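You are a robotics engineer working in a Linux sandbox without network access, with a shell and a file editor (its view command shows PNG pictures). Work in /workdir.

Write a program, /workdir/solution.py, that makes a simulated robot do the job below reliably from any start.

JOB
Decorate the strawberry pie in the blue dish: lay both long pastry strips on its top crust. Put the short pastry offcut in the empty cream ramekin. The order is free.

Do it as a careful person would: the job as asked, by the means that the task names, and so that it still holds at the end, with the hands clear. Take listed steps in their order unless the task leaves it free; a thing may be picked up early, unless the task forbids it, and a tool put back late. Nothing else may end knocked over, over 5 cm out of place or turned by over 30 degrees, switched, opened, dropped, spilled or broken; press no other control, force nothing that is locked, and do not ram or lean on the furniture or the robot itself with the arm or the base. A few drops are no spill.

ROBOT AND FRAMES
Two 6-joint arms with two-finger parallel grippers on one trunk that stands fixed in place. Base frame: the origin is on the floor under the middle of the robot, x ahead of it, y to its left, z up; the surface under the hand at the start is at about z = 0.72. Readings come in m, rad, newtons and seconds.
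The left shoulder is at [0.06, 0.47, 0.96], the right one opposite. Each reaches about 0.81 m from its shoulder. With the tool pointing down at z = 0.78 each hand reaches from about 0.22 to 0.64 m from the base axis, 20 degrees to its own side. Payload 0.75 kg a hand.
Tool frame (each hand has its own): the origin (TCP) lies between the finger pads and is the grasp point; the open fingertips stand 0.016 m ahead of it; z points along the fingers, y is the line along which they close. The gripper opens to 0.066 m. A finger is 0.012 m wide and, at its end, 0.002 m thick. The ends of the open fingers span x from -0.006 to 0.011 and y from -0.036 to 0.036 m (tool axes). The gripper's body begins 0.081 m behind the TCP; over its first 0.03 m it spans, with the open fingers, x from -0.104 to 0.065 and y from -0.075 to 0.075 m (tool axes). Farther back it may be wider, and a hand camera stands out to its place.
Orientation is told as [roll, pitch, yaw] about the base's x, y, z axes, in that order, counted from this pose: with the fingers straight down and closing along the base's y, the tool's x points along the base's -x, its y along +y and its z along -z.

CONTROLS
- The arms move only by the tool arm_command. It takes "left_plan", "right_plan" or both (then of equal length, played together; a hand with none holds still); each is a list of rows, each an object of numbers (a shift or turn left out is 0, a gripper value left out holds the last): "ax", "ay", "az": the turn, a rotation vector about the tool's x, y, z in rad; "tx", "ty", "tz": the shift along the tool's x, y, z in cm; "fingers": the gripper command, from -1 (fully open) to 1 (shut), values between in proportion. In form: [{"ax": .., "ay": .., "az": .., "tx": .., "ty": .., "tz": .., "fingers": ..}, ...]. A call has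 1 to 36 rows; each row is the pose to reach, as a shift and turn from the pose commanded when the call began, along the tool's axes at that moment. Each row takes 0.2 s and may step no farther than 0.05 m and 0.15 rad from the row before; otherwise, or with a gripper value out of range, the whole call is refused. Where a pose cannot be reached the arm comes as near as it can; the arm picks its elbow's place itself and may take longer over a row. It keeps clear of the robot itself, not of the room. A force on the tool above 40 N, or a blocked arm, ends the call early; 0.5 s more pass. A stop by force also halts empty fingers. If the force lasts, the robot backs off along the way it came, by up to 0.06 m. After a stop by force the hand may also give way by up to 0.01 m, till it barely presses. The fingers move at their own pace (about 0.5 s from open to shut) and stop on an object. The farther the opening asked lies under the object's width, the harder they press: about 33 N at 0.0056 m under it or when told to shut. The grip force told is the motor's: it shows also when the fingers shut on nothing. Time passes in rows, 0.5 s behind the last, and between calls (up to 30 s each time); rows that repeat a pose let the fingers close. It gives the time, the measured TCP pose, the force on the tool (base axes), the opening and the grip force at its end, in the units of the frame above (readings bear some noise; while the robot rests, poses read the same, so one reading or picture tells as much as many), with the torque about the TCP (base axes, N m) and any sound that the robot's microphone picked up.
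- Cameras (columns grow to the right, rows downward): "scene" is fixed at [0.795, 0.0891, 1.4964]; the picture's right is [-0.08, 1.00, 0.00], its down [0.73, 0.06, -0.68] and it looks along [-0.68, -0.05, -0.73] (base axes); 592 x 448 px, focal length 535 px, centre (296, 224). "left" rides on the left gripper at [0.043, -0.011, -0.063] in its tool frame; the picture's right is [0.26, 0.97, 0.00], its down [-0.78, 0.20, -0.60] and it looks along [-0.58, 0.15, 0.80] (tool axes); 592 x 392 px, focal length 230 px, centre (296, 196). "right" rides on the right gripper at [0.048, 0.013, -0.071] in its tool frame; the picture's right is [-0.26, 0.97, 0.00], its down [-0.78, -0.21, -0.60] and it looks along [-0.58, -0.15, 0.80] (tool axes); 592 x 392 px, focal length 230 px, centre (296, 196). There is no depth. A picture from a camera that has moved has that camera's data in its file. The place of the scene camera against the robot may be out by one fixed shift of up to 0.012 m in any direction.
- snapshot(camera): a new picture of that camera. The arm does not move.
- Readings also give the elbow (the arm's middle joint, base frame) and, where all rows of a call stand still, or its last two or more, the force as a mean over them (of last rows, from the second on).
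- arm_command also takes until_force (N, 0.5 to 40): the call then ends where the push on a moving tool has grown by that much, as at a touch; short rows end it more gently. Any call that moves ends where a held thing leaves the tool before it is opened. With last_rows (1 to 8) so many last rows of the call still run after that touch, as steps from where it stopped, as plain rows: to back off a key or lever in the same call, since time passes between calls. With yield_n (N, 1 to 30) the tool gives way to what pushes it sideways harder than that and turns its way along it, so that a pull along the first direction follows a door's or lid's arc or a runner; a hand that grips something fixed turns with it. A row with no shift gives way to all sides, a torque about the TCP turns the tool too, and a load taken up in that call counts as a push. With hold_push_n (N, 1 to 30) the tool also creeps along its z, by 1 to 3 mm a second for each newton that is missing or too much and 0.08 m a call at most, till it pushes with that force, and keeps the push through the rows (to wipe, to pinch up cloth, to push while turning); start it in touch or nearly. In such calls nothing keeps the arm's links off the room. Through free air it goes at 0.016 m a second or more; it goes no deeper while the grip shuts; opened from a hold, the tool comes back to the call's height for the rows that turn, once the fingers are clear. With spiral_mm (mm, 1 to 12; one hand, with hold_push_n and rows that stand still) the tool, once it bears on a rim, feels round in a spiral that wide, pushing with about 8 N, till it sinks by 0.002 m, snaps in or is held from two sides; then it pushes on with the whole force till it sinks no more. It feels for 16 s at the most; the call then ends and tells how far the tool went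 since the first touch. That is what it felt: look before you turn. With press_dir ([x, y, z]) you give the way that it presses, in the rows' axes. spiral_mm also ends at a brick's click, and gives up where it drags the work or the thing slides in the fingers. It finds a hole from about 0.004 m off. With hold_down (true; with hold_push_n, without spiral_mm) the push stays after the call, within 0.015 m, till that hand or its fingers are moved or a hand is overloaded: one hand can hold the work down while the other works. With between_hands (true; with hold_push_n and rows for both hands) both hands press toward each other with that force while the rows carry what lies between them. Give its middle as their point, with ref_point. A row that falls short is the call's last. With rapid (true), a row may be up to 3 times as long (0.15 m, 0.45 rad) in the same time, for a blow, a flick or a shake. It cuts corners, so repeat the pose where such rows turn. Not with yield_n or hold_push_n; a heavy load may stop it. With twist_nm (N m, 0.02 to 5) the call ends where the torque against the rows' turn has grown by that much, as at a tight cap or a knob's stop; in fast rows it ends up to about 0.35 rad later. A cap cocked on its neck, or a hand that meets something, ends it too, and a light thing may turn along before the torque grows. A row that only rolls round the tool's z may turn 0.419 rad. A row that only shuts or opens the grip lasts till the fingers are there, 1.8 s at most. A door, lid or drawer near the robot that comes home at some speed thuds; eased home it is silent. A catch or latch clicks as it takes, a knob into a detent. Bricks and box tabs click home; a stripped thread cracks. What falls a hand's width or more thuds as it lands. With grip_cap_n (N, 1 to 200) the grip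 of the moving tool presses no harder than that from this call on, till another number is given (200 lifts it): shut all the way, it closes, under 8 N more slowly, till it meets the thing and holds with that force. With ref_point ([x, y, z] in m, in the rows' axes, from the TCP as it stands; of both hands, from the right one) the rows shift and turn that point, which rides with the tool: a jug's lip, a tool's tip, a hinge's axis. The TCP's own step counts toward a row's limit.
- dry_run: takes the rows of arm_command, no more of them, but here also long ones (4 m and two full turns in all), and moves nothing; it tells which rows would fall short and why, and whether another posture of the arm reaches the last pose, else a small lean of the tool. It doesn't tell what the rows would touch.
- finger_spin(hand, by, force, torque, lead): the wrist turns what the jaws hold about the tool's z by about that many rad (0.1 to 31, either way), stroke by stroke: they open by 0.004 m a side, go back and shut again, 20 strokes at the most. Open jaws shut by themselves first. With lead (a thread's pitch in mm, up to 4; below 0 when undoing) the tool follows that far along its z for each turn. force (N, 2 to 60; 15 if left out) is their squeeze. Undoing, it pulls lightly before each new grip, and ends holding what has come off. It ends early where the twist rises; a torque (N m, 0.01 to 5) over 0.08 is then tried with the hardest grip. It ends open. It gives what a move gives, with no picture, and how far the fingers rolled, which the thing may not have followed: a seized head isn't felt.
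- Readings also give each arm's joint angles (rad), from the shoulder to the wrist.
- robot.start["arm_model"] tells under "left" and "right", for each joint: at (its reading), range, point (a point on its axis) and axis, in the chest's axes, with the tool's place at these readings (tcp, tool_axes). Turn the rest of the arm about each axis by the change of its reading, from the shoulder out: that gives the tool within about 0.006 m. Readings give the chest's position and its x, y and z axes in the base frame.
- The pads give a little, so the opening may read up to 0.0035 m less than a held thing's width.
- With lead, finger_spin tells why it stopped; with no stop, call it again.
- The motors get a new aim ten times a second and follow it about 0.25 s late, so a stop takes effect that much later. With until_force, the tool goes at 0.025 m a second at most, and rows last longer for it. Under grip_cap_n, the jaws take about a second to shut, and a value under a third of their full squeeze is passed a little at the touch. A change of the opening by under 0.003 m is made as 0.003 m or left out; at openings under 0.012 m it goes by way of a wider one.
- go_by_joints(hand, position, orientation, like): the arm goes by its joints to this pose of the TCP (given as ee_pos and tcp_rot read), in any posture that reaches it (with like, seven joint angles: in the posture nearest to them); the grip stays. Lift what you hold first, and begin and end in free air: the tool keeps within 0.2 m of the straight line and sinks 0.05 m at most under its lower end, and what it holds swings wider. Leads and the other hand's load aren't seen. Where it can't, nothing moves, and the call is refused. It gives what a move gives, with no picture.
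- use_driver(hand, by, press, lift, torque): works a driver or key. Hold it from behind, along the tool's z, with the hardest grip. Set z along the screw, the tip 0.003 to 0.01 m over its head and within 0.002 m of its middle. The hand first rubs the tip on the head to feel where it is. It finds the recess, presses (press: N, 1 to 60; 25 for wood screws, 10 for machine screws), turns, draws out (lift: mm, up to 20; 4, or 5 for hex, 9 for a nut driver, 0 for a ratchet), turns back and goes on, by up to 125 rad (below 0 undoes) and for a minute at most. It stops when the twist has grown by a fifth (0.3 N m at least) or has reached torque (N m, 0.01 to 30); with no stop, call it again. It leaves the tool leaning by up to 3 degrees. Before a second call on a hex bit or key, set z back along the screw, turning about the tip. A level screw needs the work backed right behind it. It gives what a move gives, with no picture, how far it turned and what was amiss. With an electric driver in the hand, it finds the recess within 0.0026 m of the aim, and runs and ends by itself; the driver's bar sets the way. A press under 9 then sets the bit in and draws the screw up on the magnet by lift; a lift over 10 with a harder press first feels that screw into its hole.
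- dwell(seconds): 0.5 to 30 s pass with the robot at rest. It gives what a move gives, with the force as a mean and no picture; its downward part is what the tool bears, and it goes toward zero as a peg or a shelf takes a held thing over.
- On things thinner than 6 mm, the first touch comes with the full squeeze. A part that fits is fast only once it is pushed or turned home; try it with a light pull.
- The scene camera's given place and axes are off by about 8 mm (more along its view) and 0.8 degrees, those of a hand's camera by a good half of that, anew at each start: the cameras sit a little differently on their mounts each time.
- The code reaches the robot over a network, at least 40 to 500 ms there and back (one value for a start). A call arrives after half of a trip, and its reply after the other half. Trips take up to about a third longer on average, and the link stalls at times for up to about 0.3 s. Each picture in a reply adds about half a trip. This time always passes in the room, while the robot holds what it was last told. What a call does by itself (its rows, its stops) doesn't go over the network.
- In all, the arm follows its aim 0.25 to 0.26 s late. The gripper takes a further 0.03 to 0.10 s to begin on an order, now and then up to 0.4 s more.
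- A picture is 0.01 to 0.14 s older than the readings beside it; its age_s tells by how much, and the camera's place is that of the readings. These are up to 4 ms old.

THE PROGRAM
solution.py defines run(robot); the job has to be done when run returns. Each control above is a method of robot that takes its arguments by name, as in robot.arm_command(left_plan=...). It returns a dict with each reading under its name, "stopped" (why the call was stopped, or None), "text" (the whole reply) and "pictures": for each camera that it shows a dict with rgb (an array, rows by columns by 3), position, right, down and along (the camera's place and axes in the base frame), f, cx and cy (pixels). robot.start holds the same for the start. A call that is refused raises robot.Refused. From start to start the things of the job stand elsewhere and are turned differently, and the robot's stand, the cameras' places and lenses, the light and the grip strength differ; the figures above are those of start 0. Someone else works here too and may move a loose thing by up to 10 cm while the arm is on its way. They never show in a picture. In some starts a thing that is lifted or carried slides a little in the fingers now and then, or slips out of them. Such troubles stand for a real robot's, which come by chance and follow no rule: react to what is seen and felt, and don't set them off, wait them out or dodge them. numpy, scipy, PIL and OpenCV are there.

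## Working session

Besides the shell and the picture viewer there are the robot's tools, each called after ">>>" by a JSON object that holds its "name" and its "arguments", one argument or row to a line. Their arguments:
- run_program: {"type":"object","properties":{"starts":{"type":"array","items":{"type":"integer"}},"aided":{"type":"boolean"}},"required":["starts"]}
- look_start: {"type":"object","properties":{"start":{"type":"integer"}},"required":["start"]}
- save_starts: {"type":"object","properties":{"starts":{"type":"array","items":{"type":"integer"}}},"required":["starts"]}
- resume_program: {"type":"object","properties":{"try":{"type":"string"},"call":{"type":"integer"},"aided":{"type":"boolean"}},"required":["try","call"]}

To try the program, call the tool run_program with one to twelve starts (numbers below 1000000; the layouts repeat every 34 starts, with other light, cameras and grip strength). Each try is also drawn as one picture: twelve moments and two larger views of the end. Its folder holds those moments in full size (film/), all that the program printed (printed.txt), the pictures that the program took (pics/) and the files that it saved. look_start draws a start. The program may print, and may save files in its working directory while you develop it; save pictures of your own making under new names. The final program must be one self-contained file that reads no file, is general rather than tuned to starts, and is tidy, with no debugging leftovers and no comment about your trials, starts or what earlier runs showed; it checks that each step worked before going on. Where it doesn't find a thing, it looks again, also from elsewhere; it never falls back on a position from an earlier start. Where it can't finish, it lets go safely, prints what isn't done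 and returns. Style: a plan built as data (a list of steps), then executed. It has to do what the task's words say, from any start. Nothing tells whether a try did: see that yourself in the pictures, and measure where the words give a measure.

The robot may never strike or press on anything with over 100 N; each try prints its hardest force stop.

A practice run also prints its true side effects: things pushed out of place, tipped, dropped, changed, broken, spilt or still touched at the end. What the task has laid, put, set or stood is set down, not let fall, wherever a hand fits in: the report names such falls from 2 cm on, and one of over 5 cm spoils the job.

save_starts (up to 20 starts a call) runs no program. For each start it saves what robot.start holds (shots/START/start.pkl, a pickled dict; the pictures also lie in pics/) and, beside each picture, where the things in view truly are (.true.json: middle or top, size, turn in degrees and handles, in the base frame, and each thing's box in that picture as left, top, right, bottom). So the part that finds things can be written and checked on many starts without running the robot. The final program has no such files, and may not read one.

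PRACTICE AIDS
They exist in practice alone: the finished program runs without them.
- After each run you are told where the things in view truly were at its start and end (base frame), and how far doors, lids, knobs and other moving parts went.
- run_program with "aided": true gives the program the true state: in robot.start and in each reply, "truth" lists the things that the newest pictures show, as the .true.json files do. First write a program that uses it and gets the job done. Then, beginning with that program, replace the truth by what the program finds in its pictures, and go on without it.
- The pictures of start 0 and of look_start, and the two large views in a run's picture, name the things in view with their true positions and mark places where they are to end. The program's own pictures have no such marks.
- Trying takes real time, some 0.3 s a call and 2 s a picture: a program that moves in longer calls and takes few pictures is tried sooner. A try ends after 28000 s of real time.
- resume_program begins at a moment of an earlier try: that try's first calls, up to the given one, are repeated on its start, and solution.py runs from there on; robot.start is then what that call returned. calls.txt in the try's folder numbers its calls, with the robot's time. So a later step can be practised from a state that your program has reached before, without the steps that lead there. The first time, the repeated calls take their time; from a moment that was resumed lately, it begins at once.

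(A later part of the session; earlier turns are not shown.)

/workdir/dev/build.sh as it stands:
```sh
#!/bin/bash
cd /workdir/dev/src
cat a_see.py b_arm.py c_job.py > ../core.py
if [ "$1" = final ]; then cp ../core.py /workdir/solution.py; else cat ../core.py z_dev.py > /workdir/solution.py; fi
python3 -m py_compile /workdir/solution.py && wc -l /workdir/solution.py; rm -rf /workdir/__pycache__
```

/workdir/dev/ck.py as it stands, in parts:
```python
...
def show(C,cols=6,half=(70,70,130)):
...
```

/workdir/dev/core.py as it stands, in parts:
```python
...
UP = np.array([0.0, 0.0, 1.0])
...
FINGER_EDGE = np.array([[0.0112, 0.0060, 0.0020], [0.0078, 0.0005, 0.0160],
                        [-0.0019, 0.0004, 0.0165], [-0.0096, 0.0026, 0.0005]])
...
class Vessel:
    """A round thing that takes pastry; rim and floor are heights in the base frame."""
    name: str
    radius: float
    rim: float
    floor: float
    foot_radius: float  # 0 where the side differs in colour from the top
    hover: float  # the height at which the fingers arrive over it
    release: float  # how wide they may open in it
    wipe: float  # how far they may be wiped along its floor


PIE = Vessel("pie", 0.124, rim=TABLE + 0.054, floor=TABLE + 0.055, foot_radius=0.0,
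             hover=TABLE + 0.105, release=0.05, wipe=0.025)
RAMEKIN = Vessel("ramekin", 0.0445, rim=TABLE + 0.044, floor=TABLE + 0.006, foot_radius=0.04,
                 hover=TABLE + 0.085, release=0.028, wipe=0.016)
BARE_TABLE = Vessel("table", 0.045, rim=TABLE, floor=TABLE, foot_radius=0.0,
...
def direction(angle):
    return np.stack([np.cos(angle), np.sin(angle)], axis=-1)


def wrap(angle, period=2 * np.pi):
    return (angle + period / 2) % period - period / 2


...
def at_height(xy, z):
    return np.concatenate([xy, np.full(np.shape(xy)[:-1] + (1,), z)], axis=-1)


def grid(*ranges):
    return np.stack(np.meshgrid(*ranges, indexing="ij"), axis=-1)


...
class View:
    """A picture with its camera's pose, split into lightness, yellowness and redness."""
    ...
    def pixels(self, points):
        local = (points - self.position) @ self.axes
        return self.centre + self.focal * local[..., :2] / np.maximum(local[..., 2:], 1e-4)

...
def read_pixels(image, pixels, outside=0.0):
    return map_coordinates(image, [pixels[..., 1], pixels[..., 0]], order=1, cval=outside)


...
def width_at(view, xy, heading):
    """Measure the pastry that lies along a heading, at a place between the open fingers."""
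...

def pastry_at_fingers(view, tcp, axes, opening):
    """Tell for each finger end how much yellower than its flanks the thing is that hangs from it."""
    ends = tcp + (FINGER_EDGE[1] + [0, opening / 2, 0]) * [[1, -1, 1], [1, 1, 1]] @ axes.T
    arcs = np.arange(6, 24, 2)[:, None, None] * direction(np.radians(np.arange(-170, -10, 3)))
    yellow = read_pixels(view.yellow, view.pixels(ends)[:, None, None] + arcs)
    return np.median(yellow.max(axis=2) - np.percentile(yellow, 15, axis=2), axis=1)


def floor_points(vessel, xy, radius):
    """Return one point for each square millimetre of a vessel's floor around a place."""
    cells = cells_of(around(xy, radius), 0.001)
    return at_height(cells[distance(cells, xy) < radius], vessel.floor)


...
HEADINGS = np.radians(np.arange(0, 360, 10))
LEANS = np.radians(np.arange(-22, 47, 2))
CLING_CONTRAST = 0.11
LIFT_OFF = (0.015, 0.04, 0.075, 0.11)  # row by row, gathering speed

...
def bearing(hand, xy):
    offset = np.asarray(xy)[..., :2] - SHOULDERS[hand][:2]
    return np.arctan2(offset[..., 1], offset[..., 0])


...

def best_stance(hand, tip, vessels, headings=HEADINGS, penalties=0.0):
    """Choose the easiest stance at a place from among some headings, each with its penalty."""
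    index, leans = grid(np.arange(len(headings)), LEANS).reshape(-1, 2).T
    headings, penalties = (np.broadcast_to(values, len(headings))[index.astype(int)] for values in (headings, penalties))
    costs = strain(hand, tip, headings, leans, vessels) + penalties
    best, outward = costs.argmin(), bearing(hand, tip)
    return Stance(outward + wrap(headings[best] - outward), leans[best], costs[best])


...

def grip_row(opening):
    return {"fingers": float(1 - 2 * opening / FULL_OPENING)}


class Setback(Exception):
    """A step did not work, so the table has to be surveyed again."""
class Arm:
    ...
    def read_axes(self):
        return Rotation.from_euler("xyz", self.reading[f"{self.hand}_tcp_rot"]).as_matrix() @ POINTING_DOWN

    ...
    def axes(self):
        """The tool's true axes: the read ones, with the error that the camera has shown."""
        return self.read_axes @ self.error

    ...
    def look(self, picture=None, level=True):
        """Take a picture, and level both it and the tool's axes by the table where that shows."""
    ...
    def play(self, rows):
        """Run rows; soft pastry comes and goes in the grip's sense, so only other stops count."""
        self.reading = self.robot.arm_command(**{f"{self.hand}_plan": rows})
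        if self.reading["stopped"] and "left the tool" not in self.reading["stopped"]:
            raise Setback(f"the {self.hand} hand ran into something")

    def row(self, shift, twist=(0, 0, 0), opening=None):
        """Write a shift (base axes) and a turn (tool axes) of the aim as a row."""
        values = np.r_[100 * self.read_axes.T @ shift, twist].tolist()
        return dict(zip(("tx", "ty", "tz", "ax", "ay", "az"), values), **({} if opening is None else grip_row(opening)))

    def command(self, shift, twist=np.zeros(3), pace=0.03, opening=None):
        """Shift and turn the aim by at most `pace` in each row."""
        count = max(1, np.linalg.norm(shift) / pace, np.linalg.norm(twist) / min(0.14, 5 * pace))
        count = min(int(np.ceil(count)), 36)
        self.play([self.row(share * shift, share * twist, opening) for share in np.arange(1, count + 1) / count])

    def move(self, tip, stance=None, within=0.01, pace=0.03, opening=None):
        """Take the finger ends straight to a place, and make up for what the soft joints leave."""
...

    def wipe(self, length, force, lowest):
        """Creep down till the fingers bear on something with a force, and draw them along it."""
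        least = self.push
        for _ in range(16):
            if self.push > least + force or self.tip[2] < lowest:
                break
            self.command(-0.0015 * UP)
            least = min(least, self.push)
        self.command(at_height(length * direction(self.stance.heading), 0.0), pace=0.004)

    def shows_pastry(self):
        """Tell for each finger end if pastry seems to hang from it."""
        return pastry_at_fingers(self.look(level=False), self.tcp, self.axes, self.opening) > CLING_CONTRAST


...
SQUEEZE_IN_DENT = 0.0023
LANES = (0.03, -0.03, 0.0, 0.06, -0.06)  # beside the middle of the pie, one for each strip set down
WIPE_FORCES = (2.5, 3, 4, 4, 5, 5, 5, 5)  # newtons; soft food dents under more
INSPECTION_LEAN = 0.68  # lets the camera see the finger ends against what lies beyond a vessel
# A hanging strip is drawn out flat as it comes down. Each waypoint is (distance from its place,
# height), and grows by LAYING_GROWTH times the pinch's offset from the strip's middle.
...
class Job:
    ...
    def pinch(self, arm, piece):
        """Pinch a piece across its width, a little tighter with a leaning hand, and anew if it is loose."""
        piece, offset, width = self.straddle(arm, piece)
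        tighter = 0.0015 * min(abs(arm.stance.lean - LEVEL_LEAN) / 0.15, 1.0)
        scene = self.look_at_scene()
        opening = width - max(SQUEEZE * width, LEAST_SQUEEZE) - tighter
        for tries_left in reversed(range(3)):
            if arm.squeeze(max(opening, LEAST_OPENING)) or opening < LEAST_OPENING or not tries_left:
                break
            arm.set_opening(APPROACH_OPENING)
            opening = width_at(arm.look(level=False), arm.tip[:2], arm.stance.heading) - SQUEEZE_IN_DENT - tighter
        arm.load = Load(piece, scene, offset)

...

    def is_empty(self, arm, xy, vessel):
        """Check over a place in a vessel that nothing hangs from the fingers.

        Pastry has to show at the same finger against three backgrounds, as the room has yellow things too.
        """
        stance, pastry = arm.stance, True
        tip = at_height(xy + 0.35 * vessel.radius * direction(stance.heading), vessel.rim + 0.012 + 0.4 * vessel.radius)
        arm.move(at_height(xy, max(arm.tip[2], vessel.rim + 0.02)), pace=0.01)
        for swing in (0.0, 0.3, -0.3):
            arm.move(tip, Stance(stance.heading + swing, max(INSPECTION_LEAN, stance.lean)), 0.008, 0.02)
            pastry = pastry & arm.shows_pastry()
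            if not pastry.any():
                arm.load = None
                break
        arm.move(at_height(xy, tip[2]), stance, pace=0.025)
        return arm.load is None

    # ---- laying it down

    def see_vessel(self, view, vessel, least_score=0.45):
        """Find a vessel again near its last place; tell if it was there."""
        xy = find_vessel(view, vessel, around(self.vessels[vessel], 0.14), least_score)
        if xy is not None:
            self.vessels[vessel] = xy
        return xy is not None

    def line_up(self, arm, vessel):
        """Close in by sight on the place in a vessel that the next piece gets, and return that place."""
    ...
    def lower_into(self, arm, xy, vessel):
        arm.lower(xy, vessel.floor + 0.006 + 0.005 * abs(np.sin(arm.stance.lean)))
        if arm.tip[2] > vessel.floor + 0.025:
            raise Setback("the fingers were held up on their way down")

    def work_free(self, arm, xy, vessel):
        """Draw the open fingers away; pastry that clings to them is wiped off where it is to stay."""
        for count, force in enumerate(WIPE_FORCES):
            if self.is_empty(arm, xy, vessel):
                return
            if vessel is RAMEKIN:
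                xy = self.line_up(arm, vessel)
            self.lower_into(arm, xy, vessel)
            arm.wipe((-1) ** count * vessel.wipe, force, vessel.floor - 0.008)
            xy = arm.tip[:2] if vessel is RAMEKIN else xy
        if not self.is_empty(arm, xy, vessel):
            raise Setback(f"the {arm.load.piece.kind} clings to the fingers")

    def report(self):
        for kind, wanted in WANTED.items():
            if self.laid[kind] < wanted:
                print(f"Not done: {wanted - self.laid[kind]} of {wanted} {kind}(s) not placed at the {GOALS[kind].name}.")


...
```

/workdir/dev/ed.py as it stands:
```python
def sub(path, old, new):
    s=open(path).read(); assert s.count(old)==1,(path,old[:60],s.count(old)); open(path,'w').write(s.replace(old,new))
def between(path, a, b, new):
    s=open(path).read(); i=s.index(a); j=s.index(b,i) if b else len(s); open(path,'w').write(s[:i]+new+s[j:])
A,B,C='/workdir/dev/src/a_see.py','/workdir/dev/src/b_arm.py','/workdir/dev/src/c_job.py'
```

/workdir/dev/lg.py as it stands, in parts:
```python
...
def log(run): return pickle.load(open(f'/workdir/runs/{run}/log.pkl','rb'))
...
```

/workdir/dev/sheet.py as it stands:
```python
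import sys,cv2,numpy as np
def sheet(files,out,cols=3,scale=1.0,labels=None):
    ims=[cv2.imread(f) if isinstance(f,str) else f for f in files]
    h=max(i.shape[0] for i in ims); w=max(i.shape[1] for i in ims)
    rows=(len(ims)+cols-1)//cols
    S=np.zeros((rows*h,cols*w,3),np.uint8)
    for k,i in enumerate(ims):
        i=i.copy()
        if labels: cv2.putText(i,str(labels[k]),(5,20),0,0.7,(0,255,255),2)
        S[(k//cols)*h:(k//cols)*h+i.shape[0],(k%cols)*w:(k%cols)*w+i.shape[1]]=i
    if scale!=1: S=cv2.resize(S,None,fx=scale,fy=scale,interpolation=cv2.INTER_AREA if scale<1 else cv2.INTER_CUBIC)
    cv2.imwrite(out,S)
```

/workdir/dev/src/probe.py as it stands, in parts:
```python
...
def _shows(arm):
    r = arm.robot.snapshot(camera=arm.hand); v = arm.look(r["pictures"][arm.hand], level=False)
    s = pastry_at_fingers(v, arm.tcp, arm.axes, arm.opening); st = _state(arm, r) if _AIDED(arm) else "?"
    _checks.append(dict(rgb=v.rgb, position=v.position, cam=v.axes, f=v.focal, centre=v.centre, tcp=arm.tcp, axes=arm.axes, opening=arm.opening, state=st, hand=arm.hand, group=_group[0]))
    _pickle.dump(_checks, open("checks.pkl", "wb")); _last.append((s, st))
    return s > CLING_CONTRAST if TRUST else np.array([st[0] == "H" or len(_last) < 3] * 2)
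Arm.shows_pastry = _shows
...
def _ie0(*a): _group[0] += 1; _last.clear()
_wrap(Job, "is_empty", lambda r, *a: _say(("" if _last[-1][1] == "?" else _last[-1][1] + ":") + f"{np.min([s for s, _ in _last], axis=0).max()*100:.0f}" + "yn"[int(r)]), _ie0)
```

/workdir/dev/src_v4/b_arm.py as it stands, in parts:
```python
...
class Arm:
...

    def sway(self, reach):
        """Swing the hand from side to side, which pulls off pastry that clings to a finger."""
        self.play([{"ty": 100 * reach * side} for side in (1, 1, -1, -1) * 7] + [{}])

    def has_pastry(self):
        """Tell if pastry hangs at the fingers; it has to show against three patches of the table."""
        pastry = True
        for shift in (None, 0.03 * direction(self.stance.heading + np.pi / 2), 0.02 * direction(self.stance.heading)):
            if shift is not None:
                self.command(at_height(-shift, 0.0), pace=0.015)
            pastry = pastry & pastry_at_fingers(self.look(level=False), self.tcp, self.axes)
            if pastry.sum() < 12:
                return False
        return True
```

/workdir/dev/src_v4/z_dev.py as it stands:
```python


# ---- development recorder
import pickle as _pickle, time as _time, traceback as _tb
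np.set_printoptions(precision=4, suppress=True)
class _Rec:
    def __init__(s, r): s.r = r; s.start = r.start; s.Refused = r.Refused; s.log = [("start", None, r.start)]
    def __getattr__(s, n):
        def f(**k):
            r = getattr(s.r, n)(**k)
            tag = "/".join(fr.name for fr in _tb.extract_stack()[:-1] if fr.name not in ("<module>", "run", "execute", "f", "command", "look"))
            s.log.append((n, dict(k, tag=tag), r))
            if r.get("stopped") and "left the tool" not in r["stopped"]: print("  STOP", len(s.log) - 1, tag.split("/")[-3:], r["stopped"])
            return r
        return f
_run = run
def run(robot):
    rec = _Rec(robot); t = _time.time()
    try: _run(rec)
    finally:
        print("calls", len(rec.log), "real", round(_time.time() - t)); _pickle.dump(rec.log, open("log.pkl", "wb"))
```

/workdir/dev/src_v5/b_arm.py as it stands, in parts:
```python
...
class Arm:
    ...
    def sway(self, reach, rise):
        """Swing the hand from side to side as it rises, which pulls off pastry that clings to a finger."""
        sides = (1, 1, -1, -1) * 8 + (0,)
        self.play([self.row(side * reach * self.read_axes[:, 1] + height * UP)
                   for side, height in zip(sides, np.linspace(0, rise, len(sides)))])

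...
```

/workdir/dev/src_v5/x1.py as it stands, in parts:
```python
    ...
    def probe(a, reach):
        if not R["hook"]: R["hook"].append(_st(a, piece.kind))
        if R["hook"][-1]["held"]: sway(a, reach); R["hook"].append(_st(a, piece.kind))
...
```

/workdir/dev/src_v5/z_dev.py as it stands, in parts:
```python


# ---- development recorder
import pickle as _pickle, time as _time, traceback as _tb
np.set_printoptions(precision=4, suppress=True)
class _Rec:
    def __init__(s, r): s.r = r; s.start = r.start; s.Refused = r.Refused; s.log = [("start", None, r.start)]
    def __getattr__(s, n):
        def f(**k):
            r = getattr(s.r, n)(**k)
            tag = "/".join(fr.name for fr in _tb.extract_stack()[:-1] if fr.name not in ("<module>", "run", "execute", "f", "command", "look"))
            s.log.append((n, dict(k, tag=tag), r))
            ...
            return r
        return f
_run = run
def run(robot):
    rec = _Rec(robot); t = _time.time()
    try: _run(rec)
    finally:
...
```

```bash
cd /workdir && cat > dev/pr.py <<'E'
import sys,glob,pickle,numpy as np,cv2,os
sys.path.insert(0,'/workdir/dev')
from sheet import sheet
import core
def mk(c): return core.View(dict(rgb=c['rgb'],position=c['position'],right=c['cam'][:,0],down=c['cam'][:,1],along=c['cam'][:,2],f=c['f'],cx=c['centre'][0]+.5,cy=c['centre'][1]+.5))
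def load(runs):
    out=[]
    for run in runs:
        for f in sorted(glob.glob(f'/workdir/runs/{run}*/pairs.pkl')):
            for g in pickle.load(open(f,'rb')):
                g['run']=f.split('/')[-2].replace('_start','/'); out.append(g)
    return out
def ends(c): return mk(c).pixels(c['tcp']+(core.FINGER_EDGE[1]+[0,c['opening']/2,0])*[[1,-1,1],[1,1,1]]@c['axes'].T)
if __name__=='__main__':
    G=load(sys.argv[2:]); G=eval('G[%s]'%sys.argv[1]); ims=[];labs=[]
    for g in G:
        P=g['P']; m=ends(P[0]).mean(0).astype(int); cut=lambda im: np.ascontiguousarray(im[m[1]-100:m[1]+30,m[0]-100:m[0]+100])
        L=[np.log(cv2.GaussianBlur(p['rgb'].astype(np.float32),(0,0),0.7)+10) for p in P]
        D=lambda a,b: np.clip(128+400*(L[a]-L[b]),0,255).astype(np.uint8)[...,::-1]
        ims+=[cut(P[0]['rgb'][...,::-1]),cut(P[1]['rgb'][...,::-1]),cut(D(0,1)),cut(D(2,1))]
        labs+=[f"{g['run']} {g['h']} {''.join('fH'[int(p['held'])] for p in P)}",'',f"{np.linalg.norm(P[0]['tcp']-P[1]['tcp'])*1000:.1f}",f"{np.linalg.norm(P[2]['tcp']-P[1]['tcp'])*1000:.1f}"]
    sheet(ims,'/workdir/dev/view/a.png',8,1,labs)
E
python3 dev/pr.py : 060 061
```

```text
(no output)
```

View /workdir/dev/view/a.png

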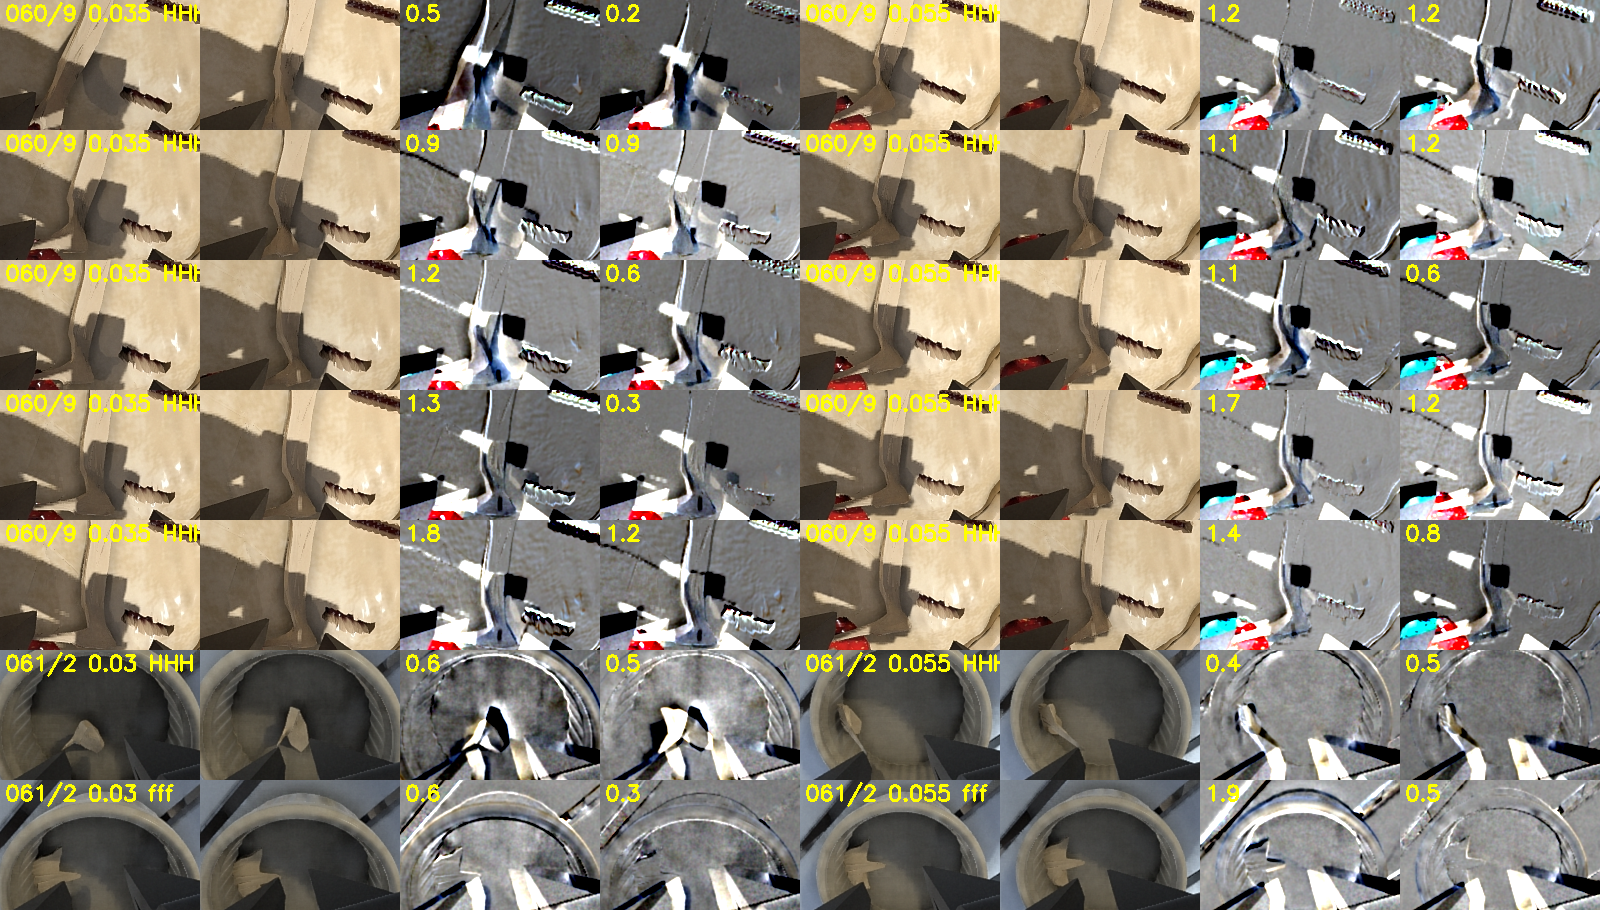

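```bash
cd /workdir && python3 - <<'E'
import sys; sys.path.insert(0,'dev')
from lg import *
import core
for run in ('059_start0','059_start9','059_start2'):
    L=log(run); n=0
    for i,(nm,k,r) in enumerate(L):
        if nm=='arm_command' and 'is_empty' in k['tag'] and 'right_plan' in k:
            a=core.Rotation.from_euler('xyz',r['right_tcp_rot']).as_matrix()@core.POINTING_DOWN
            print(run[4:],i,len(k['right_plan']),r['right_ee_pos'],'head %.2f lean %.2f'%(np.arctan2(a[1,1],a[0,1])-np.pi/2,np.arccos(-a[2,2])),np.round(r['right_joint angles'],2), r['text'].split('\n')[0][:110] if n in(2,4) else ''); n+=1
            if n>5: break
print([ (j['range']) for j in L[0][2]['arm_model']['right']['joints']] if 'joints' in L[0][2]['arm_model']['right'] else L[0][2]['arm_model']['right'].keys())
E
```

```text
start0 38 6 [0.2541, -0.2619, 0.7892] head 0.02 lean 0.16 [0.74 0.26 0.   2.28 0.19 0.72 0.56] 
start0 39 2 [0.2594, -0.2589, 0.8002] head 0.01 lean 0.14 [0.73 0.23 0.   2.27 0.18 0.73 0.58] 
start0 40 9 [0.267, -0.2505, 0.8189] head 0.03 lean 0.70 [ 1.21  0.16  0.    2.58 -1.49  0.63  2.56] time: 43.5
start0 41 1 [0.2667, -0.2505, 0.8187] head 0.03 lean 0.71 [ 1.22  0.16  0.    2.58 -1.49  0.63  2.56] 
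start0 42 1 [0.2666, -0.2507, 0.8186] head 0.03 lean 0.70 [ 1.22  0.16  0.    2.58 -1.49  0.63  2.56] time: 45.2
start0 43 1 [0.2665, -0.2509, 0.8185] head 0.03 lean 0.70 [ 1.22  0.16  0.    2.58 -1.49  0.63  2.56] 
start9 50 6 [0.2635, -0.2786, 0.7913] head 0.00 lean 0.07 [ 0.79  0.22  0.    2.33 -0.08  0.65  0.85] 
start9 51 2 [0.2664, -0.2754, 0.8004] head -0.00 lean 0.06 [ 0.79  0.19  0.    2.33 -0.08  0.65  0.85] 
start9 52 7 [0.2786, -0.271, 0.8174] head -0.04 lean 0.69 [ 1.15  0.16  0.    2.57 -1.4   0.64  2.45] time: 54.7
start9 53 1 [0.277, -0.2733, 0.8151] head -0.04 lean 0.68 [ 1.15  0.16  0.    2.58 -1.4   0.65  2.45] 
start9 54 1 [0.2767, -0.2744, 0.8136] head -0.04 lean 0.68 [ 1.15  0.17  0.    2.58 -1.4   0.65  2.46] time: 56.4
start9 56 4 [0.2767, -0.2745, 0.8134] head -0.04 lean 0.68 [ 1.15  0.17  0.    2.58 -1.41  0.65  2.46] 
start2 40 6 [0.3485, -0.2929, 0.7892] head 1.05 lean 0.06 [ 0.52  0.32  0.    2.17  0.08  0.63 -0.6 ] 
start2 41 2 [0.3538, -0.2897, 0.8013] head 1.05 lean 0.08 [ 0.52  0.28  0.    2.17  0.09  0.63 -0.6 ] 
start2 42 7 [0.3623, -0.2809, 0.8202] head 1.07 lean 0.75 [ 0.3   0.22  0.    2.5   1.88  0.51 -2.55] time: 54.1
start2 43 1 [0.3556, -0.285, 0.8093] head 1.06 lean 0.73 [ 0.29  0.24  0.    2.52  1.92  0.52 -2.59] 
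start2 45 4 [0.3542, -0.2886, 0.8049] head 1.35 lean 0.71 [ 0.19  0.31  0.    2.4   1.42  0.66 -2.42] time: 57.5
start2 47 6 [0.355, -0.2848, 0.8016] head 0.76 lean 0.71 [ 0.44  0.24  0.    2.58  2.57  0.42 -2.86] 
dict_keys(['at', 'range', 'point', 'axis', 'slides', 'tcp', 'tool_axes'])
```

```bash
cd /workdir && cat > /tmp/e.py <<'E'
import sys; sys.path.insert(0,'/workdir/dev')
from ed import *
between(A,"def pastry_at_fingers","def floor_points",'''def pastry_at_fingers(view, tcp, axes, opening):
    """Tell for each finger end how much yellower than the background the best line is that starts at it."""
    ends = view.pixels(tcp + (FINGER_EDGE[1] + [0, opening / 2, 0]) * [[1, -1, 1], [1, 1, 1]] @ axes.T)
    starts = ends[:, None] + np.outer(np.arange(-4, 5), [1, 0])
    fan = direction(np.radians(np.arange(-150, -29, 3)))[:, None] * np.arange(6, 26, 2)[:, None]
    lines = np.percentile(read_pixels(view.yellow, starts[:, :, None, None] + fan), 30, axis=3).reshape(2, -1)
    table = np.percentile(view.yellow[view.light > 0.5], 20)
    return lines.max(axis=1) - np.minimum(np.percentile(lines, 20, axis=1), table + 0.1)


''')
sub(A,"    wipe: float  # how far they may be wiped along its floor\n","    play: float  # how far they may be swayed or wiped there\n")
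s=open(A).read().replace("wipe=0.025","play=0.024").replace("wipe=0.016","play=0.017"); open(A,'w').write(s)
sub(B,'''def best_stance(hand, tip, vessels, headings=HEADINGS, penalties=0.0):
    """Choose the easiest stance at a place from among some headings, each with its penalty."""
    index, leans = grid(np.arange(len(headings)), LEANS).reshape(-1, 2).T''','''def best_stance(hand, tip, vessels, headings=HEADINGS, penalties=0.0, leans=LEANS):
    """Choose the easiest stance at a place from among some headings, each with its penalty."""
    index, leans = grid(np.arange(len(headings)), leans).reshape(-1, 2).T''')
sub(B,'''def grip_row''','''def inspection_stance(hand, tip, vessels, heading):
    """Choose a leaning stance near a heading; leaning away from the shoulder would flip the wrist."""
    outward = np.maximum(np.cos(HEADINGS - bearing(hand, tip)), 0)
    return best_stance(hand, tip, vessels, HEADINGS, 4 * outward ** 2 + 0.5 * wrap(HEADINGS - heading) ** 2, [INSPECTION_LEAN])


def grip_row''')
sub(B,"CLING_CONTRAST = 0.11\n","INSPECTION_LEAN = 0.72  # lets the camera see the finger ends against what lies beyond a vessel\nCLING_CONTRAST = 0.07\n")
between(B,"    def wipe(self","    def shows_pastry",'''    def sway(self, reach):
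        """Swing the hand from side to side as it rises a little, which shakes off pastry that barely clings."""
        sides = (1, 1, -1, -1) * 5 + (0,)
        self.play([self.row(side * reach * self.read_axes[:, 1] + height * UP)
                   for side, height in zip(sides, np.linspace(0, 0.005, len(sides)))])

    def wipe(self, stroke, force, lowest):
        """Creep down till the fingers bear on something with a force, and draw them along it."""
        least = self.push
        for _ in range(16):
            if self.push > least + force or self.tip[2] < lowest:
                break
            self.command(-0.0015 * UP)
            least = min(least, self.push)
        self.command(at_height(stroke, 0.0), pace=0.004)

''')
sub(C,"INSPECTION_LEAN = 0.68  # lets the camera see the finger ends against what lies beyond a vessel\n","")
between(C,"    def is_empty","    # ---- laying it down",'''    def is_empty(self, arm, xy, vessel):
        """Check over a place in a vessel that nothing hangs from the fingers.

        Pastry has to show at the same finger against two backgrounds, as the room has yellow things too.
        """
        upright, height = arm.stance, vessel.rim + 0.005 + 0.5 * vessel.radius
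        leaning = inspection_stance(arm.hand, at_height(xy, height), self.vessels, upright.heading)
        tip = at_height(xy + 0.4 * vessel.radius * direction(leaning.heading), height)
        arm.move(at_height(xy, height), pace=0.015)
        sightings = 0
        for swing in (0.0, 0.16, -0.16):
            arm.move(tip, replace(leaning, heading=leaning.heading + swing), 0.008, 0.02)
            sightings = sightings + arm.shows_pastry()
        arm.move(at_height(xy, height), upright, pace=0.025)
        if sightings.max() < 2:
            arm.load = None
        return arm.load is None

''')
between(C,"    def work_free","    def report",'''    def work_free(self, arm, xy, vessel):
        """Draw the open fingers away; pastry that clings to them is wiped off where it is to stay."""
        for count, force in enumerate((None, *WIPE_FORCES)):
            if force:
                xy = self.line_up(arm, vessel) if vessel is RAMEKIN else xy
                self.lower_into(arm, xy, vessel)
                arm.wipe(vessel.play * direction(arm.stance.heading + count * WIPE_TURN), force, vessel.floor - 0.008)
            arm.move(at_height(xy, max(vessel.floor + 0.035, vessel.rim + 0.012)), within=0.006, pace=0.01)
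            arm.sway(vessel.play)
            if self.is_empty(arm, xy, vessel):
                return
        raise Setback(f"the {arm.load.piece.kind} clings to the fingers")

''')
sub(C,"newtons; soft food dents under more\n","newtons; soft food dents under more\nWIPE_TURN = 2.7  # from one wipe's direction to the next\n")
sub(C,"            opening = width_at(arm.look(level=False), arm.tip[:2], arm.stance.heading) - SQUEEZE_IN_DENT - tighter\n",
"            dent = width_at(arm.look(level=False), arm.tip[:2], arm.stance.heading)\n            opening = np.clip(dent - SQUEEZE_IN_DENT - tighter, opening - 0.005, opening - 0.001)\n")
sub('/workdir/dev/src/probe.py','''np.array([st[0] == "H" or len(_last) < 3] * 2)''','''np.array([(st[0] == "H") * 2 * (len(_last) == 3)] * 2)''')
sub('/workdir/dev/src/probe.py','np.min([s for s, _ in _last], axis=0)','np.median([s for s, _ in _last], axis=0)')
E
python3 /tmp/e.py && dev/build.sh > /dev/null && python3 - <<'E'
import sys; sys.path.insert(0,'/workdir/dev')
from ck import *
C=load(['059'])
for i in range(0,len(C),3): print(C[i]['run'],[c['state'] for c in C[i:i+3]],np.round(100*np.array([c['score'] for c in C[i:i+3]]).T).astype(int).tolist())
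E
dev/bench.sh probe m
```

```text
059/0 ['f36', 'f36', 'f36'] [[1, 1, 1], [17, 16, 15]]
059/0 ['H62', 'H71', 'H59'] [[5, 3, 29], [1, 1, 0]]
059/0 ['f62^6', 'f62^6', 'f62^6'] [[9, 2, 16], [5, 1, 0]]
059/0 ['f55^15', 'f55^15', 'f55^15'] [[1, 6, 1], [4, 16, 1]]
059/2 ['f36', 'f36', 'f36'] [[1, 15, 11], [0, 13, 5]]
059/2 ['H69', 'f84^15', 'f84^15'] [[20, 0, 1], [5, 2, 0]]
059/2 ['f52^14', 'f52^14', 'f52^14'] [[1, 2, 1], [5, 21, 0]]
059/3 ['f37', 'f37', 'f37'] [[2, 1, 20], [12, 3, 19]]
059/3 ['f68^10', 'f68^10', 'f68^10'] [[0, 1, 20], [1, 3, 1]]
059/3 ['f53^15', 'f53^15', 'f53^15'] [[0, 1, 1], [1, 2, 1]]
059/9 ['f54', 'f54', 'f54'] [[1, 2, 1], [14, 15, 15]]
059/9 ['f78^6', 'f78^6', 'f78^6'] [[1, 1, 14], [1, 3, 0]]
059/9 ['f58^14', 'f58^14', 'f58^14'] [[1, 1, 1], [14, 14, 11]]
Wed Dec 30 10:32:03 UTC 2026
```

>>> {"name": "run_program", "arguments": {
  "starts": [0,1,4,8,11,12,13,14],
  "aided": true
}}

```text
start 0: the program ran to its end; ended at 232 s after 197 calls; force stops 0; side effects: none; picture: runs/062_start0/film.png
truly, at the start (base frame, m): pastry offcut middle [0.379, -0.07, 0.722]; ramekin middle [0.255, -0.263, 0.743], turned -52.0 degrees; pastry strip middle [0.349, 0.028, 0.722]; strawberry pie middle [0.372, 0.337, 0.753]; pastry strip middle [0.449, 0.035, 0.722]; pie dish middle [0.372, 0.334, 0.751], turned 0.0 degrees; baking sheet middle [0.39, 0.33, 0.729], turned 0.0 degrees
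truly, at the end (base frame, m): pastry offcut middle [0.248, -0.266, 0.73]; ramekin middle [0.255, -0.264, 0.743], turned -52.0 degrees; pastry strip middle [0.344, 0.321, 0.782]; strawberry pie middle [0.372, 0.337, 0.753]; pastry strip middle [0.412, 0.354, 0.778]; pie dish middle [0.372, 0.334, 0.751], turned 0.0 degrees; baking sheet middle [0.39, 0.33, 0.729], turned 0.0 degrees
o37R 14.5 >10.8 >r H34 f37:11n ok
s44L @14 16.9 >12.6 >p H54 H120:23y w f79^10:2n ok
s34L 13.2 >9.8 >p H41 f53^14:0n ok
calls 198 real 941

start 1: the program ran to its end; ended at 209 s after 153 calls; force stops 0; side effects: none; picture: runs/062_start1/film.png
truly, at the start (base frame, m): pastry offcut middle [0.379, -0.07, 0.722]; ramekin middle [0.327, -0.271, 0.743], turned -156.0 degrees; pastry strip middle [0.349, 0.028, 0.722]; strawberry pie middle [0.372, 0.337, 0.753]; pastry strip middle [0.449, 0.035, 0.722]; pie dish middle [0.372, 0.334, 0.751], turned 0.0 degrees; baking sheet middle [0.39, 0.33, 0.729], turned 0.0 degrees
truly, at the end (base frame, m): pastry offcut middle [0.323, -0.276, 0.73]; ramekin middle [0.327, -0.271, 0.743], turned -156.0 degrees; pastry strip middle [0.349, 0.317, 0.782]; strawberry pie middle [0.372, 0.337, 0.753]; pastry strip middle [0.401, 0.336, 0.779]; pie dish middle [0.372, 0.334, 0.751], turned 0.0 degrees; baking sheet middle [0.39, 0.33, 0.729], turned 0.0 degrees
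o40R 14.9 >11.2 >r H36 f36:20n ok
s46L @14 16.8 >12.6 >p H62 gone:1n ok
s37L 12.4 >9.2! >5.5 >p H40 f55^14:1n ok
calls 154 real 614

start 4: the program ran to its end; ended at 439 s after 423 calls; force stops 0; side effects: none; picture: runs/062_start4/film.png
truly, at the start (base frame, m): pastry offcut middle [0.671, 0.077, 0.722]; ramekin middle [0.615, -0.098, 0.743], turned 6.0 degrees; pastry strip middle [0.581, 0.125, 0.722]; strawberry pie middle [0.378, 0.36, 0.753]; pastry strip middle [0.646, 0.201, 0.722]; pie dish middle [0.38, 0.358, 0.751], turned 45.0 degrees; baking sheet middle [0.396, 0.368, 0.729], turned 45.0 degrees
truly, at the end (base frame, m): pastry offcut middle [0.606, -0.107, 0.736]; ramekin middle [0.606, -0.106, 0.743], turned 10.0 degrees; pastry strip middle [0.384, 0.354, 0.783]; strawberry pie middle [0.378, 0.36, 0.753]; pastry strip middle [0.364, 0.333, 0.779]; pie dish middle [0.38, 0.358, 0.751], turned 45.0 degrees; baking sheet middle [0.396, 0.368, 0.729], turned 45.0 degrees
o67L l42 13.4 >8.5 gone:5n Setback: the offcut did not come up.
s65L l24 @14 16.5 >10.9 >p gone gone:10n Setback: the strip does not show at the pie.
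o67L l44 13.9 >8.9! >7.2 gone:4n Setback: the offcut did not come up.
s57L 14.3 >10.7 >p H52 f63^8:2n ok
s58L l16 13.4 >8.6! >5.0 >p H36 f53^15:11n ok
o67L l42 12.3 >7.8 gone:5n Setback: the offcut did not come up.
o67L l42 12.0 >7.5 >t H117 f76:13n o42R l28 11.2 >6.9 >r H81 f79:1n ok
calls 424 real 935

start 8: the program ran to its end; ended at 426 s after 345 calls; force stops 0; side effects: none; picture: runs/062_start8/film.png
truly, at the start (base frame, m): pastry offcut middle [0.289, -0.388, 0.722]; ramekin middle [0.242, -0.154, 0.743], turned 97.0 degrees; pastry strip middle [0.337, -0.298, 0.722]; strawberry pie middle [0.572, -0.096, 0.753]; pastry strip middle [0.413, -0.364, 0.722]; pie dish middle [0.57, -0.098, 0.751], turned -45.0 degrees
truly, at the end (base frame, m): pastry offcut middle [0.264, -0.134, 0.732]; ramekin middle [0.266, -0.146, 0.743], turned 106.0 degrees; pastry strip middle [0.56, -0.063, 0.78]; strawberry pie middle [0.572, -0.096, 0.753]; pastry strip middle [0.601, -0.098, 0.779]; pie dish middle [0.57, -0.098, 0.751], turned -45.0 degrees; baking sheet middle [0.58, -0.113, 0.729], turned -45.0 degrees
o28R 13.6 >10.2! >7.5! >5.0! >r gone gone:10n Setback: the offcut does not show at the ramekin.
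s33R 14.4 >10.7 >p H34 Setback: the right hand did not get to [ 0.59 -0.05  0.82].
>t H30 f42:1n o28R 7.2 >5.0 >r H63 H62:16y w H61:10y w f65:2n ok
s35R 16.2 >12.1! >11.1 >p H49 f49^15:5n ok
s41R 16.7 >12.5 >p H56 f61^11:5n ok
calls 346 real 1214

start 11: the program ran to its end; ended at 195 s after 190 calls; force stops 0; side effects: none; picture: runs/062_start11/film.png
truly, at the start (base frame, m): pastry offcut middle [0.379, -0.07, 0.722]; ramekin middle [0.256, -0.147, 0.743], turned -174.0 degrees; pastry strip middle [0.349, 0.028, 0.722]; strawberry pie middle [0.372, 0.337, 0.753]; pastry strip middle [0.449, 0.035, 0.722]; pie dish middle [0.372, 0.334, 0.751], turned 0.0 degrees; baking sheet middle [0.39, 0.33, 0.729], turned 0.0 degrees
truly, at the end (base frame, m): pastry offcut middle [0.238, -0.163, 0.734]; ramekin middle [0.257, -0.146, 0.743], turned -173.0 degrees; pastry strip middle [0.348, 0.313, 0.782]; strawberry pie middle [0.372, 0.337, 0.753]; pastry strip middle [0.373, 0.347, 0.779]; pie dish middle [0.372, 0.334, 0.751], turned 0.0 degrees; baking sheet middle [0.39, 0.33, 0.729], turned 0.0 degrees
o38R 14.2 >10.6! >7.7! >6.7 >r H44 f45:11n ok
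s45L @14 16.2 >12.1 >p H56 f66^7:1n ok
s35L 12.8 >9.6! >5.9! >5.0 >p H40 f58^16:1n ok
calls 191 real 701

start 12: the program ran to its end; ended at 231 s after 194 calls; force stops 0; side effects: none; picture: runs/062_start12/film.png
truly, at the start (base frame, m): pastry offcut middle [0.379, -0.07, 0.722]; ramekin middle [0.381, -0.213, 0.743], turned 15.0 degrees; pastry strip middle [0.349, 0.028, 0.722]; strawberry pie middle [0.372, 0.337, 0.753]; pastry strip middle [0.449, 0.035, 0.722]; pie dish middle [0.372, 0.334, 0.751], turned 0.0 degrees; baking sheet middle [0.39, 0.33, 0.729], turned 0.0 degrees
truly, at the end (base frame, m): pastry offcut middle [0.383, -0.211, 0.73]; ramekin middle [0.381, -0.213, 0.743], turned 15.0 degrees; pastry strip middle [0.346, 0.321, 0.782]; strawberry pie middle [0.372, 0.337, 0.753]; pastry strip middle [0.407, 0.325, 0.78]; pie dish middle [0.372, 0.334, 0.751], turned 0.0 degrees; baking sheet middle [0.39, 0.33, 0.729], turned 0.0 degrees
o36R 14.6 >10.9 >r H36 f36:1n ok
s44L @14 16.7 >12.5 gone:15n Setback: the strip did not come up.
s42L l4 12.7 >9.1 >p H48 f58^10:1n ok
s33L 13.2 >9.9 >p H39 f49^15:1n ok
calls 195 real 758

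start 13: the program ran to its end; ended at 700 s after 514 calls; force stops 3, the hardest at 40 N; side effects: none; picture: runs/062_start13/film.png
truly, at the start (base frame, m): pastry offcut middle [0.671, 0.077, 0.722]; ramekin middle [0.647, -0.142, 0.743], turned -91.0 degrees; pastry strip middle [0.581, 0.126, 0.722]; strawberry pie middle [0.378, 0.36, 0.753]; pastry strip middle [0.646, 0.201, 0.722]; pie dish middle [0.38, 0.358, 0.751], turned 45.0 degrees; baking sheet middle [0.396, 0.368, 0.729], turned 45.0 degrees
truly, at the end (base frame, m): pastry offcut middle [0.439, 0.018, 0.722]; ramekin middle [0.647, -0.142, 0.743], turned -91.0 degrees; pastry strip middle [0.362, 0.34, 0.782]; strawberry pie middle [0.377, 0.364, 0.754]; pastry strip middle [0.521, 0.283, 0.728]; pie dish middle [0.371, 0.367, 0.751], turned 47.0 degrees; baking sheet middle [0.395, 0.369, 0.729], turned 45.0 degrees
o65L l42 14.7 >9.5 gone:12n Setback: the offcut did not come up.
s63L l24 @14 16.6 >10.9 >p gone H139:45y w H152:40y w H158:45y w H159:12y w H166:6y w H187:7y w gone:7n ok
s56L l16 @14 13.9 >8.9! >5.4 >p H37 gone:6n ok
o65L l42 13.0 >8.3 >t H22 gone:12n   STOP 404 ['straddle', 'lower', 'play'] stopped in row 1 (right hand): the force on the tool passed its limit at 40 N (the readings are from after the stop); the commanded pose is now the measured one
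Setback: the right hand ran into something.
s50L @14 25.4 >19.0! >18.0 >p f59^14 f59^14:12n ok
  STOP 493 ['straddle', 'lower', 'play'] stopped in row 1 (right hand): the force on the tool passed its limit at 40 N (the readings are from after the stop); the commanded pose is now the measured one
Setback: the right hand ran into something.
  STOP 510 ['straddle', 'lower', 'play'] stopped in row 1 (right hand): the force on the tool passed its limit at 40 N (the readings are from after the stop); the commanded pose is now the measured one
Setback: the right hand ran into something.
Not done: 1 of 1 offcut(s) not placed at the ramekin.
calls 515 real 2006

start 14: the program ran to its end; ended at 243 s after 240 calls; force stops 0; side effects: none; picture: runs/062_start14/film.png
truly, at the start (base frame, m): pastry offcut middle [0.379, -0.07, 0.722]; ramekin middle [0.341, -0.19, 0.743], turned 71.0 degrees; pastry strip middle [0.349, 0.028, 0.722]; strawberry pie middle [0.372, 0.337, 0.753]; pastry strip middle [0.449, 0.035, 0.722]; pie dish middle [0.372, 0.334, 0.751], turned 0.0 degrees; baking sheet middle [0.39, 0.33, 0.729], turned 0.0 degrees
truly, at the end (base frame, m): pastry offcut middle [0.342, -0.174, 0.73]; ramekin middle [0.341, -0.19, 0.743], turned 71.0 degrees; pastry strip middle [0.366, 0.332, 0.782]; strawberry pie middle [0.372, 0.337, 0.753]; pastry strip middle [0.404, 0.341, 0.778]; pie dish middle [0.372, 0.334, 0.751], turned 0.0 degrees; baking sheet middle [0.39, 0.33, 0.729], turned 0.0 degrees
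o39R 14.7 >11.0! >9.5 >r H34 f36:2n ok
s46L @14 16.5 >12.3 >p H58 f65^6:1n ok
s36L 13.0 >9.7! >6.3! >5.3! >p f65^6 f65^6:7n Setback: the strip does not show at the pie.
s37L 7.5 >5.0! >p H53 f64^17:1n ok
calls 241 real 890
```

```bash
cd /workdir && dev/build.sh >/dev/null && python3 - <<'E'
import sys; sys.path.insert(0,'/workdir/dev')
from ck import *
C=load(['062']); S=[]
for i in range(0,len(C),3):
    g=C[i:i+3]; m=np.median([c['score'] for c in g],axis=0).max()
    if g[-1]['state'][0]!='H' and m>0.065: S+=g
print(len(C)//3,len(S)//3)
show(S[:48],half=(60,60,130))
E
```

```text
44 13
```

View /workdir/dev/view/a.png

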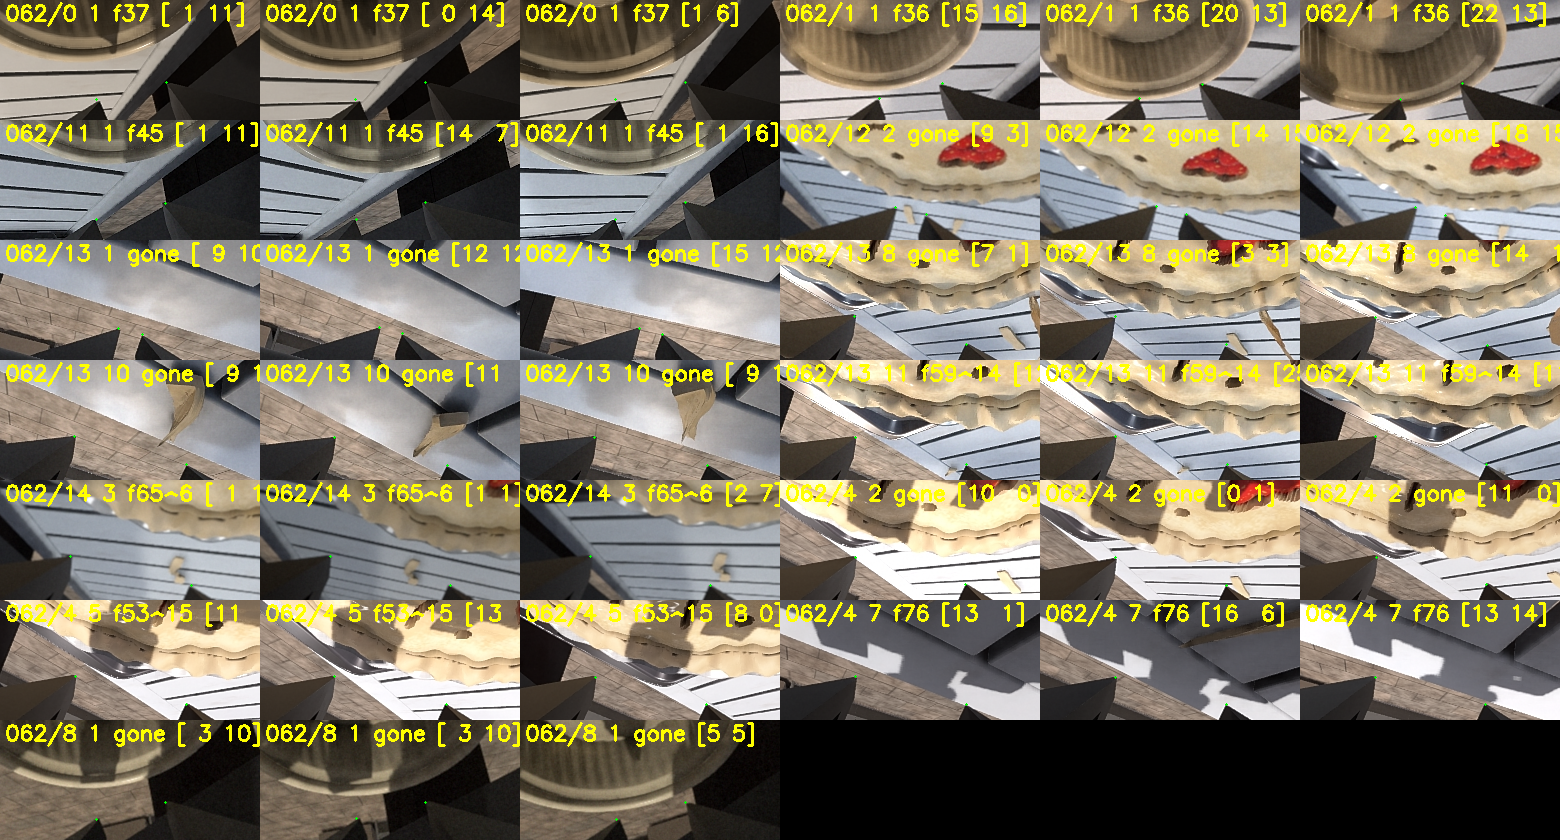

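```bash
cd /workdir && cat > dev/t_cling.py <<'E'
import sys; sys.path.insert(0,'/workdir/dev')
from ck import *
from core import *
C=load(sys.argv[1:])
def score(c,k,pct,r0,r1,ab):
    view,tcp,axes,opening=c['view'],c['tcp'],c['axes'],c['opening']
    ends = view.pixels(tcp + (FINGER_EDGE[1] + [0, opening / 2, 0]) * [[1, -1, 1], [1, 1, 1]] @ axes.T)
    starts = ends[:, None] + np.outer(np.arange(-4, 5), [1, 0])
    fan = direction(np.radians(np.arange(-160, -19, 3)))[:, None] * np.arange(r0, r1, 2)[:, None]
    hue=view.yellow-k*view.red
    lines = np.percentile(read_pixels(hue, starts[:, :, None, None] + fan), pct, axis=3)
    flanks=np.maximum(np.minimum.accumulate(lines,axis=2),np.minimum.accumulate(lines[...,::-1],axis=2)[...,::-1])
    table = np.percentile(hue[view.light > 0.5], 20)
    return (lines-np.minimum(flanks,table+ab)).max(axis=(1,2))
for P in [(0,30,6,26,.12),(.5,30,6,26,.1),(.8,30,6,26,.1),(.5,30,4,20,.1),(.5,20,6,26,.1),(.5,40,6,30,.1),(.8,20,4,26,.12),(.5,30,6,26,.15),(.5,30,6,26,1)]:
    pos,neg=[],[]
    for i in range(0,len(C),3):
        g=C[i:i+3]; m=np.median([score(c,*P) for c in g],axis=0).max(); h=sum(c['state'][0]=='H' for c in g)
        (pos if h==3 else neg if h==0 else []).append(int(round(m*100)))
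    print(P,'pos',sorted(pos),'neg',sorted(neg)[::-1][:16],len(neg))
show([c for c in C if c['state'][0]=='H'][:48],half=(70,60,130))
E
python3 dev/t_cling.py 059 062
```

```text
(0, 30, 6, 26, 0.12) pos [6, 6, 7, 8, 9, 12, 21, 23, 28, 28] neg [19, 19, 15, 13, 12, 12, 11, 9, 9, 7, 7, 7, 6, 5, 5, 5] 45
(0.5, 30, 6, 26, 0.1) pos [3, 3, 4, 4, 5, 8, 12, 14, 15, 16] neg [13, 13, 11, 10, 9, 9, 8, 7, 7, 6, 6, 6, 4, 3, 3, 3] 45
(0.8, 30, 6, 26, 0.1) pos [2, 2, 2, 3, 5, 5, 7, 8, 9, 11] neg [11, 10, 10, 9, 8, 7, 7, 6, 5, 5, 5, 4, 4, 3, 2, 2] 45
(0.5, 30, 4, 20, 0.1) pos [2, 3, 3, 4, 5, 8, 11, 14, 15, 15] neg [12, 10, 10, 9, 9, 8, 7, 6, 5, 5, 3, 2, 2, 2, 2, 2] 45
(0.5, 20, 6, 26, 0.1) pos [3, 3, 3, 4, 4, 8, 11, 14, 15, 15] neg [12, 12, 11, 10, 9, 9, 7, 7, 6, 5, 5, 4, 4, 3, 3, 3] 45
(0.5, 40, 6, 30, 0.1) pos [4, 4, 5, 8, 9, 10, 13, 14, 16, 17] neg [15, 14, 13, 12, 11, 10, 10, 9, 9, 9, 9, 9, 8, 7, 6, 6] 45
(0.8, 20, 4, 26, 0.12) pos [2, 2, 2, 2, 3, 4, 4, 7, 10, 11] neg [12, 10, 10, 8, 7, 6, 6, 5, 4, 4, 4, 4, 3, 2, 2, 2] 45
(0.5, 30, 6, 26, 0.15) pos [3, 3, 4, 4, 4, 8, 9, 11, 11, 15] neg [13, 11, 10, 10, 9, 8, 7, 6, 6, 6, 6, 4, 4, 3, 3, 3] 45
(0.5, 30, 6, 26, 1) pos [3, 3, 4, 4, 4, 5, 8, 8, 10, 15] neg [13, 11, 10, 9, 8, 7, 6, 6, 6, 6, 4, 4, 3, 3, 3, 3] 45
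```

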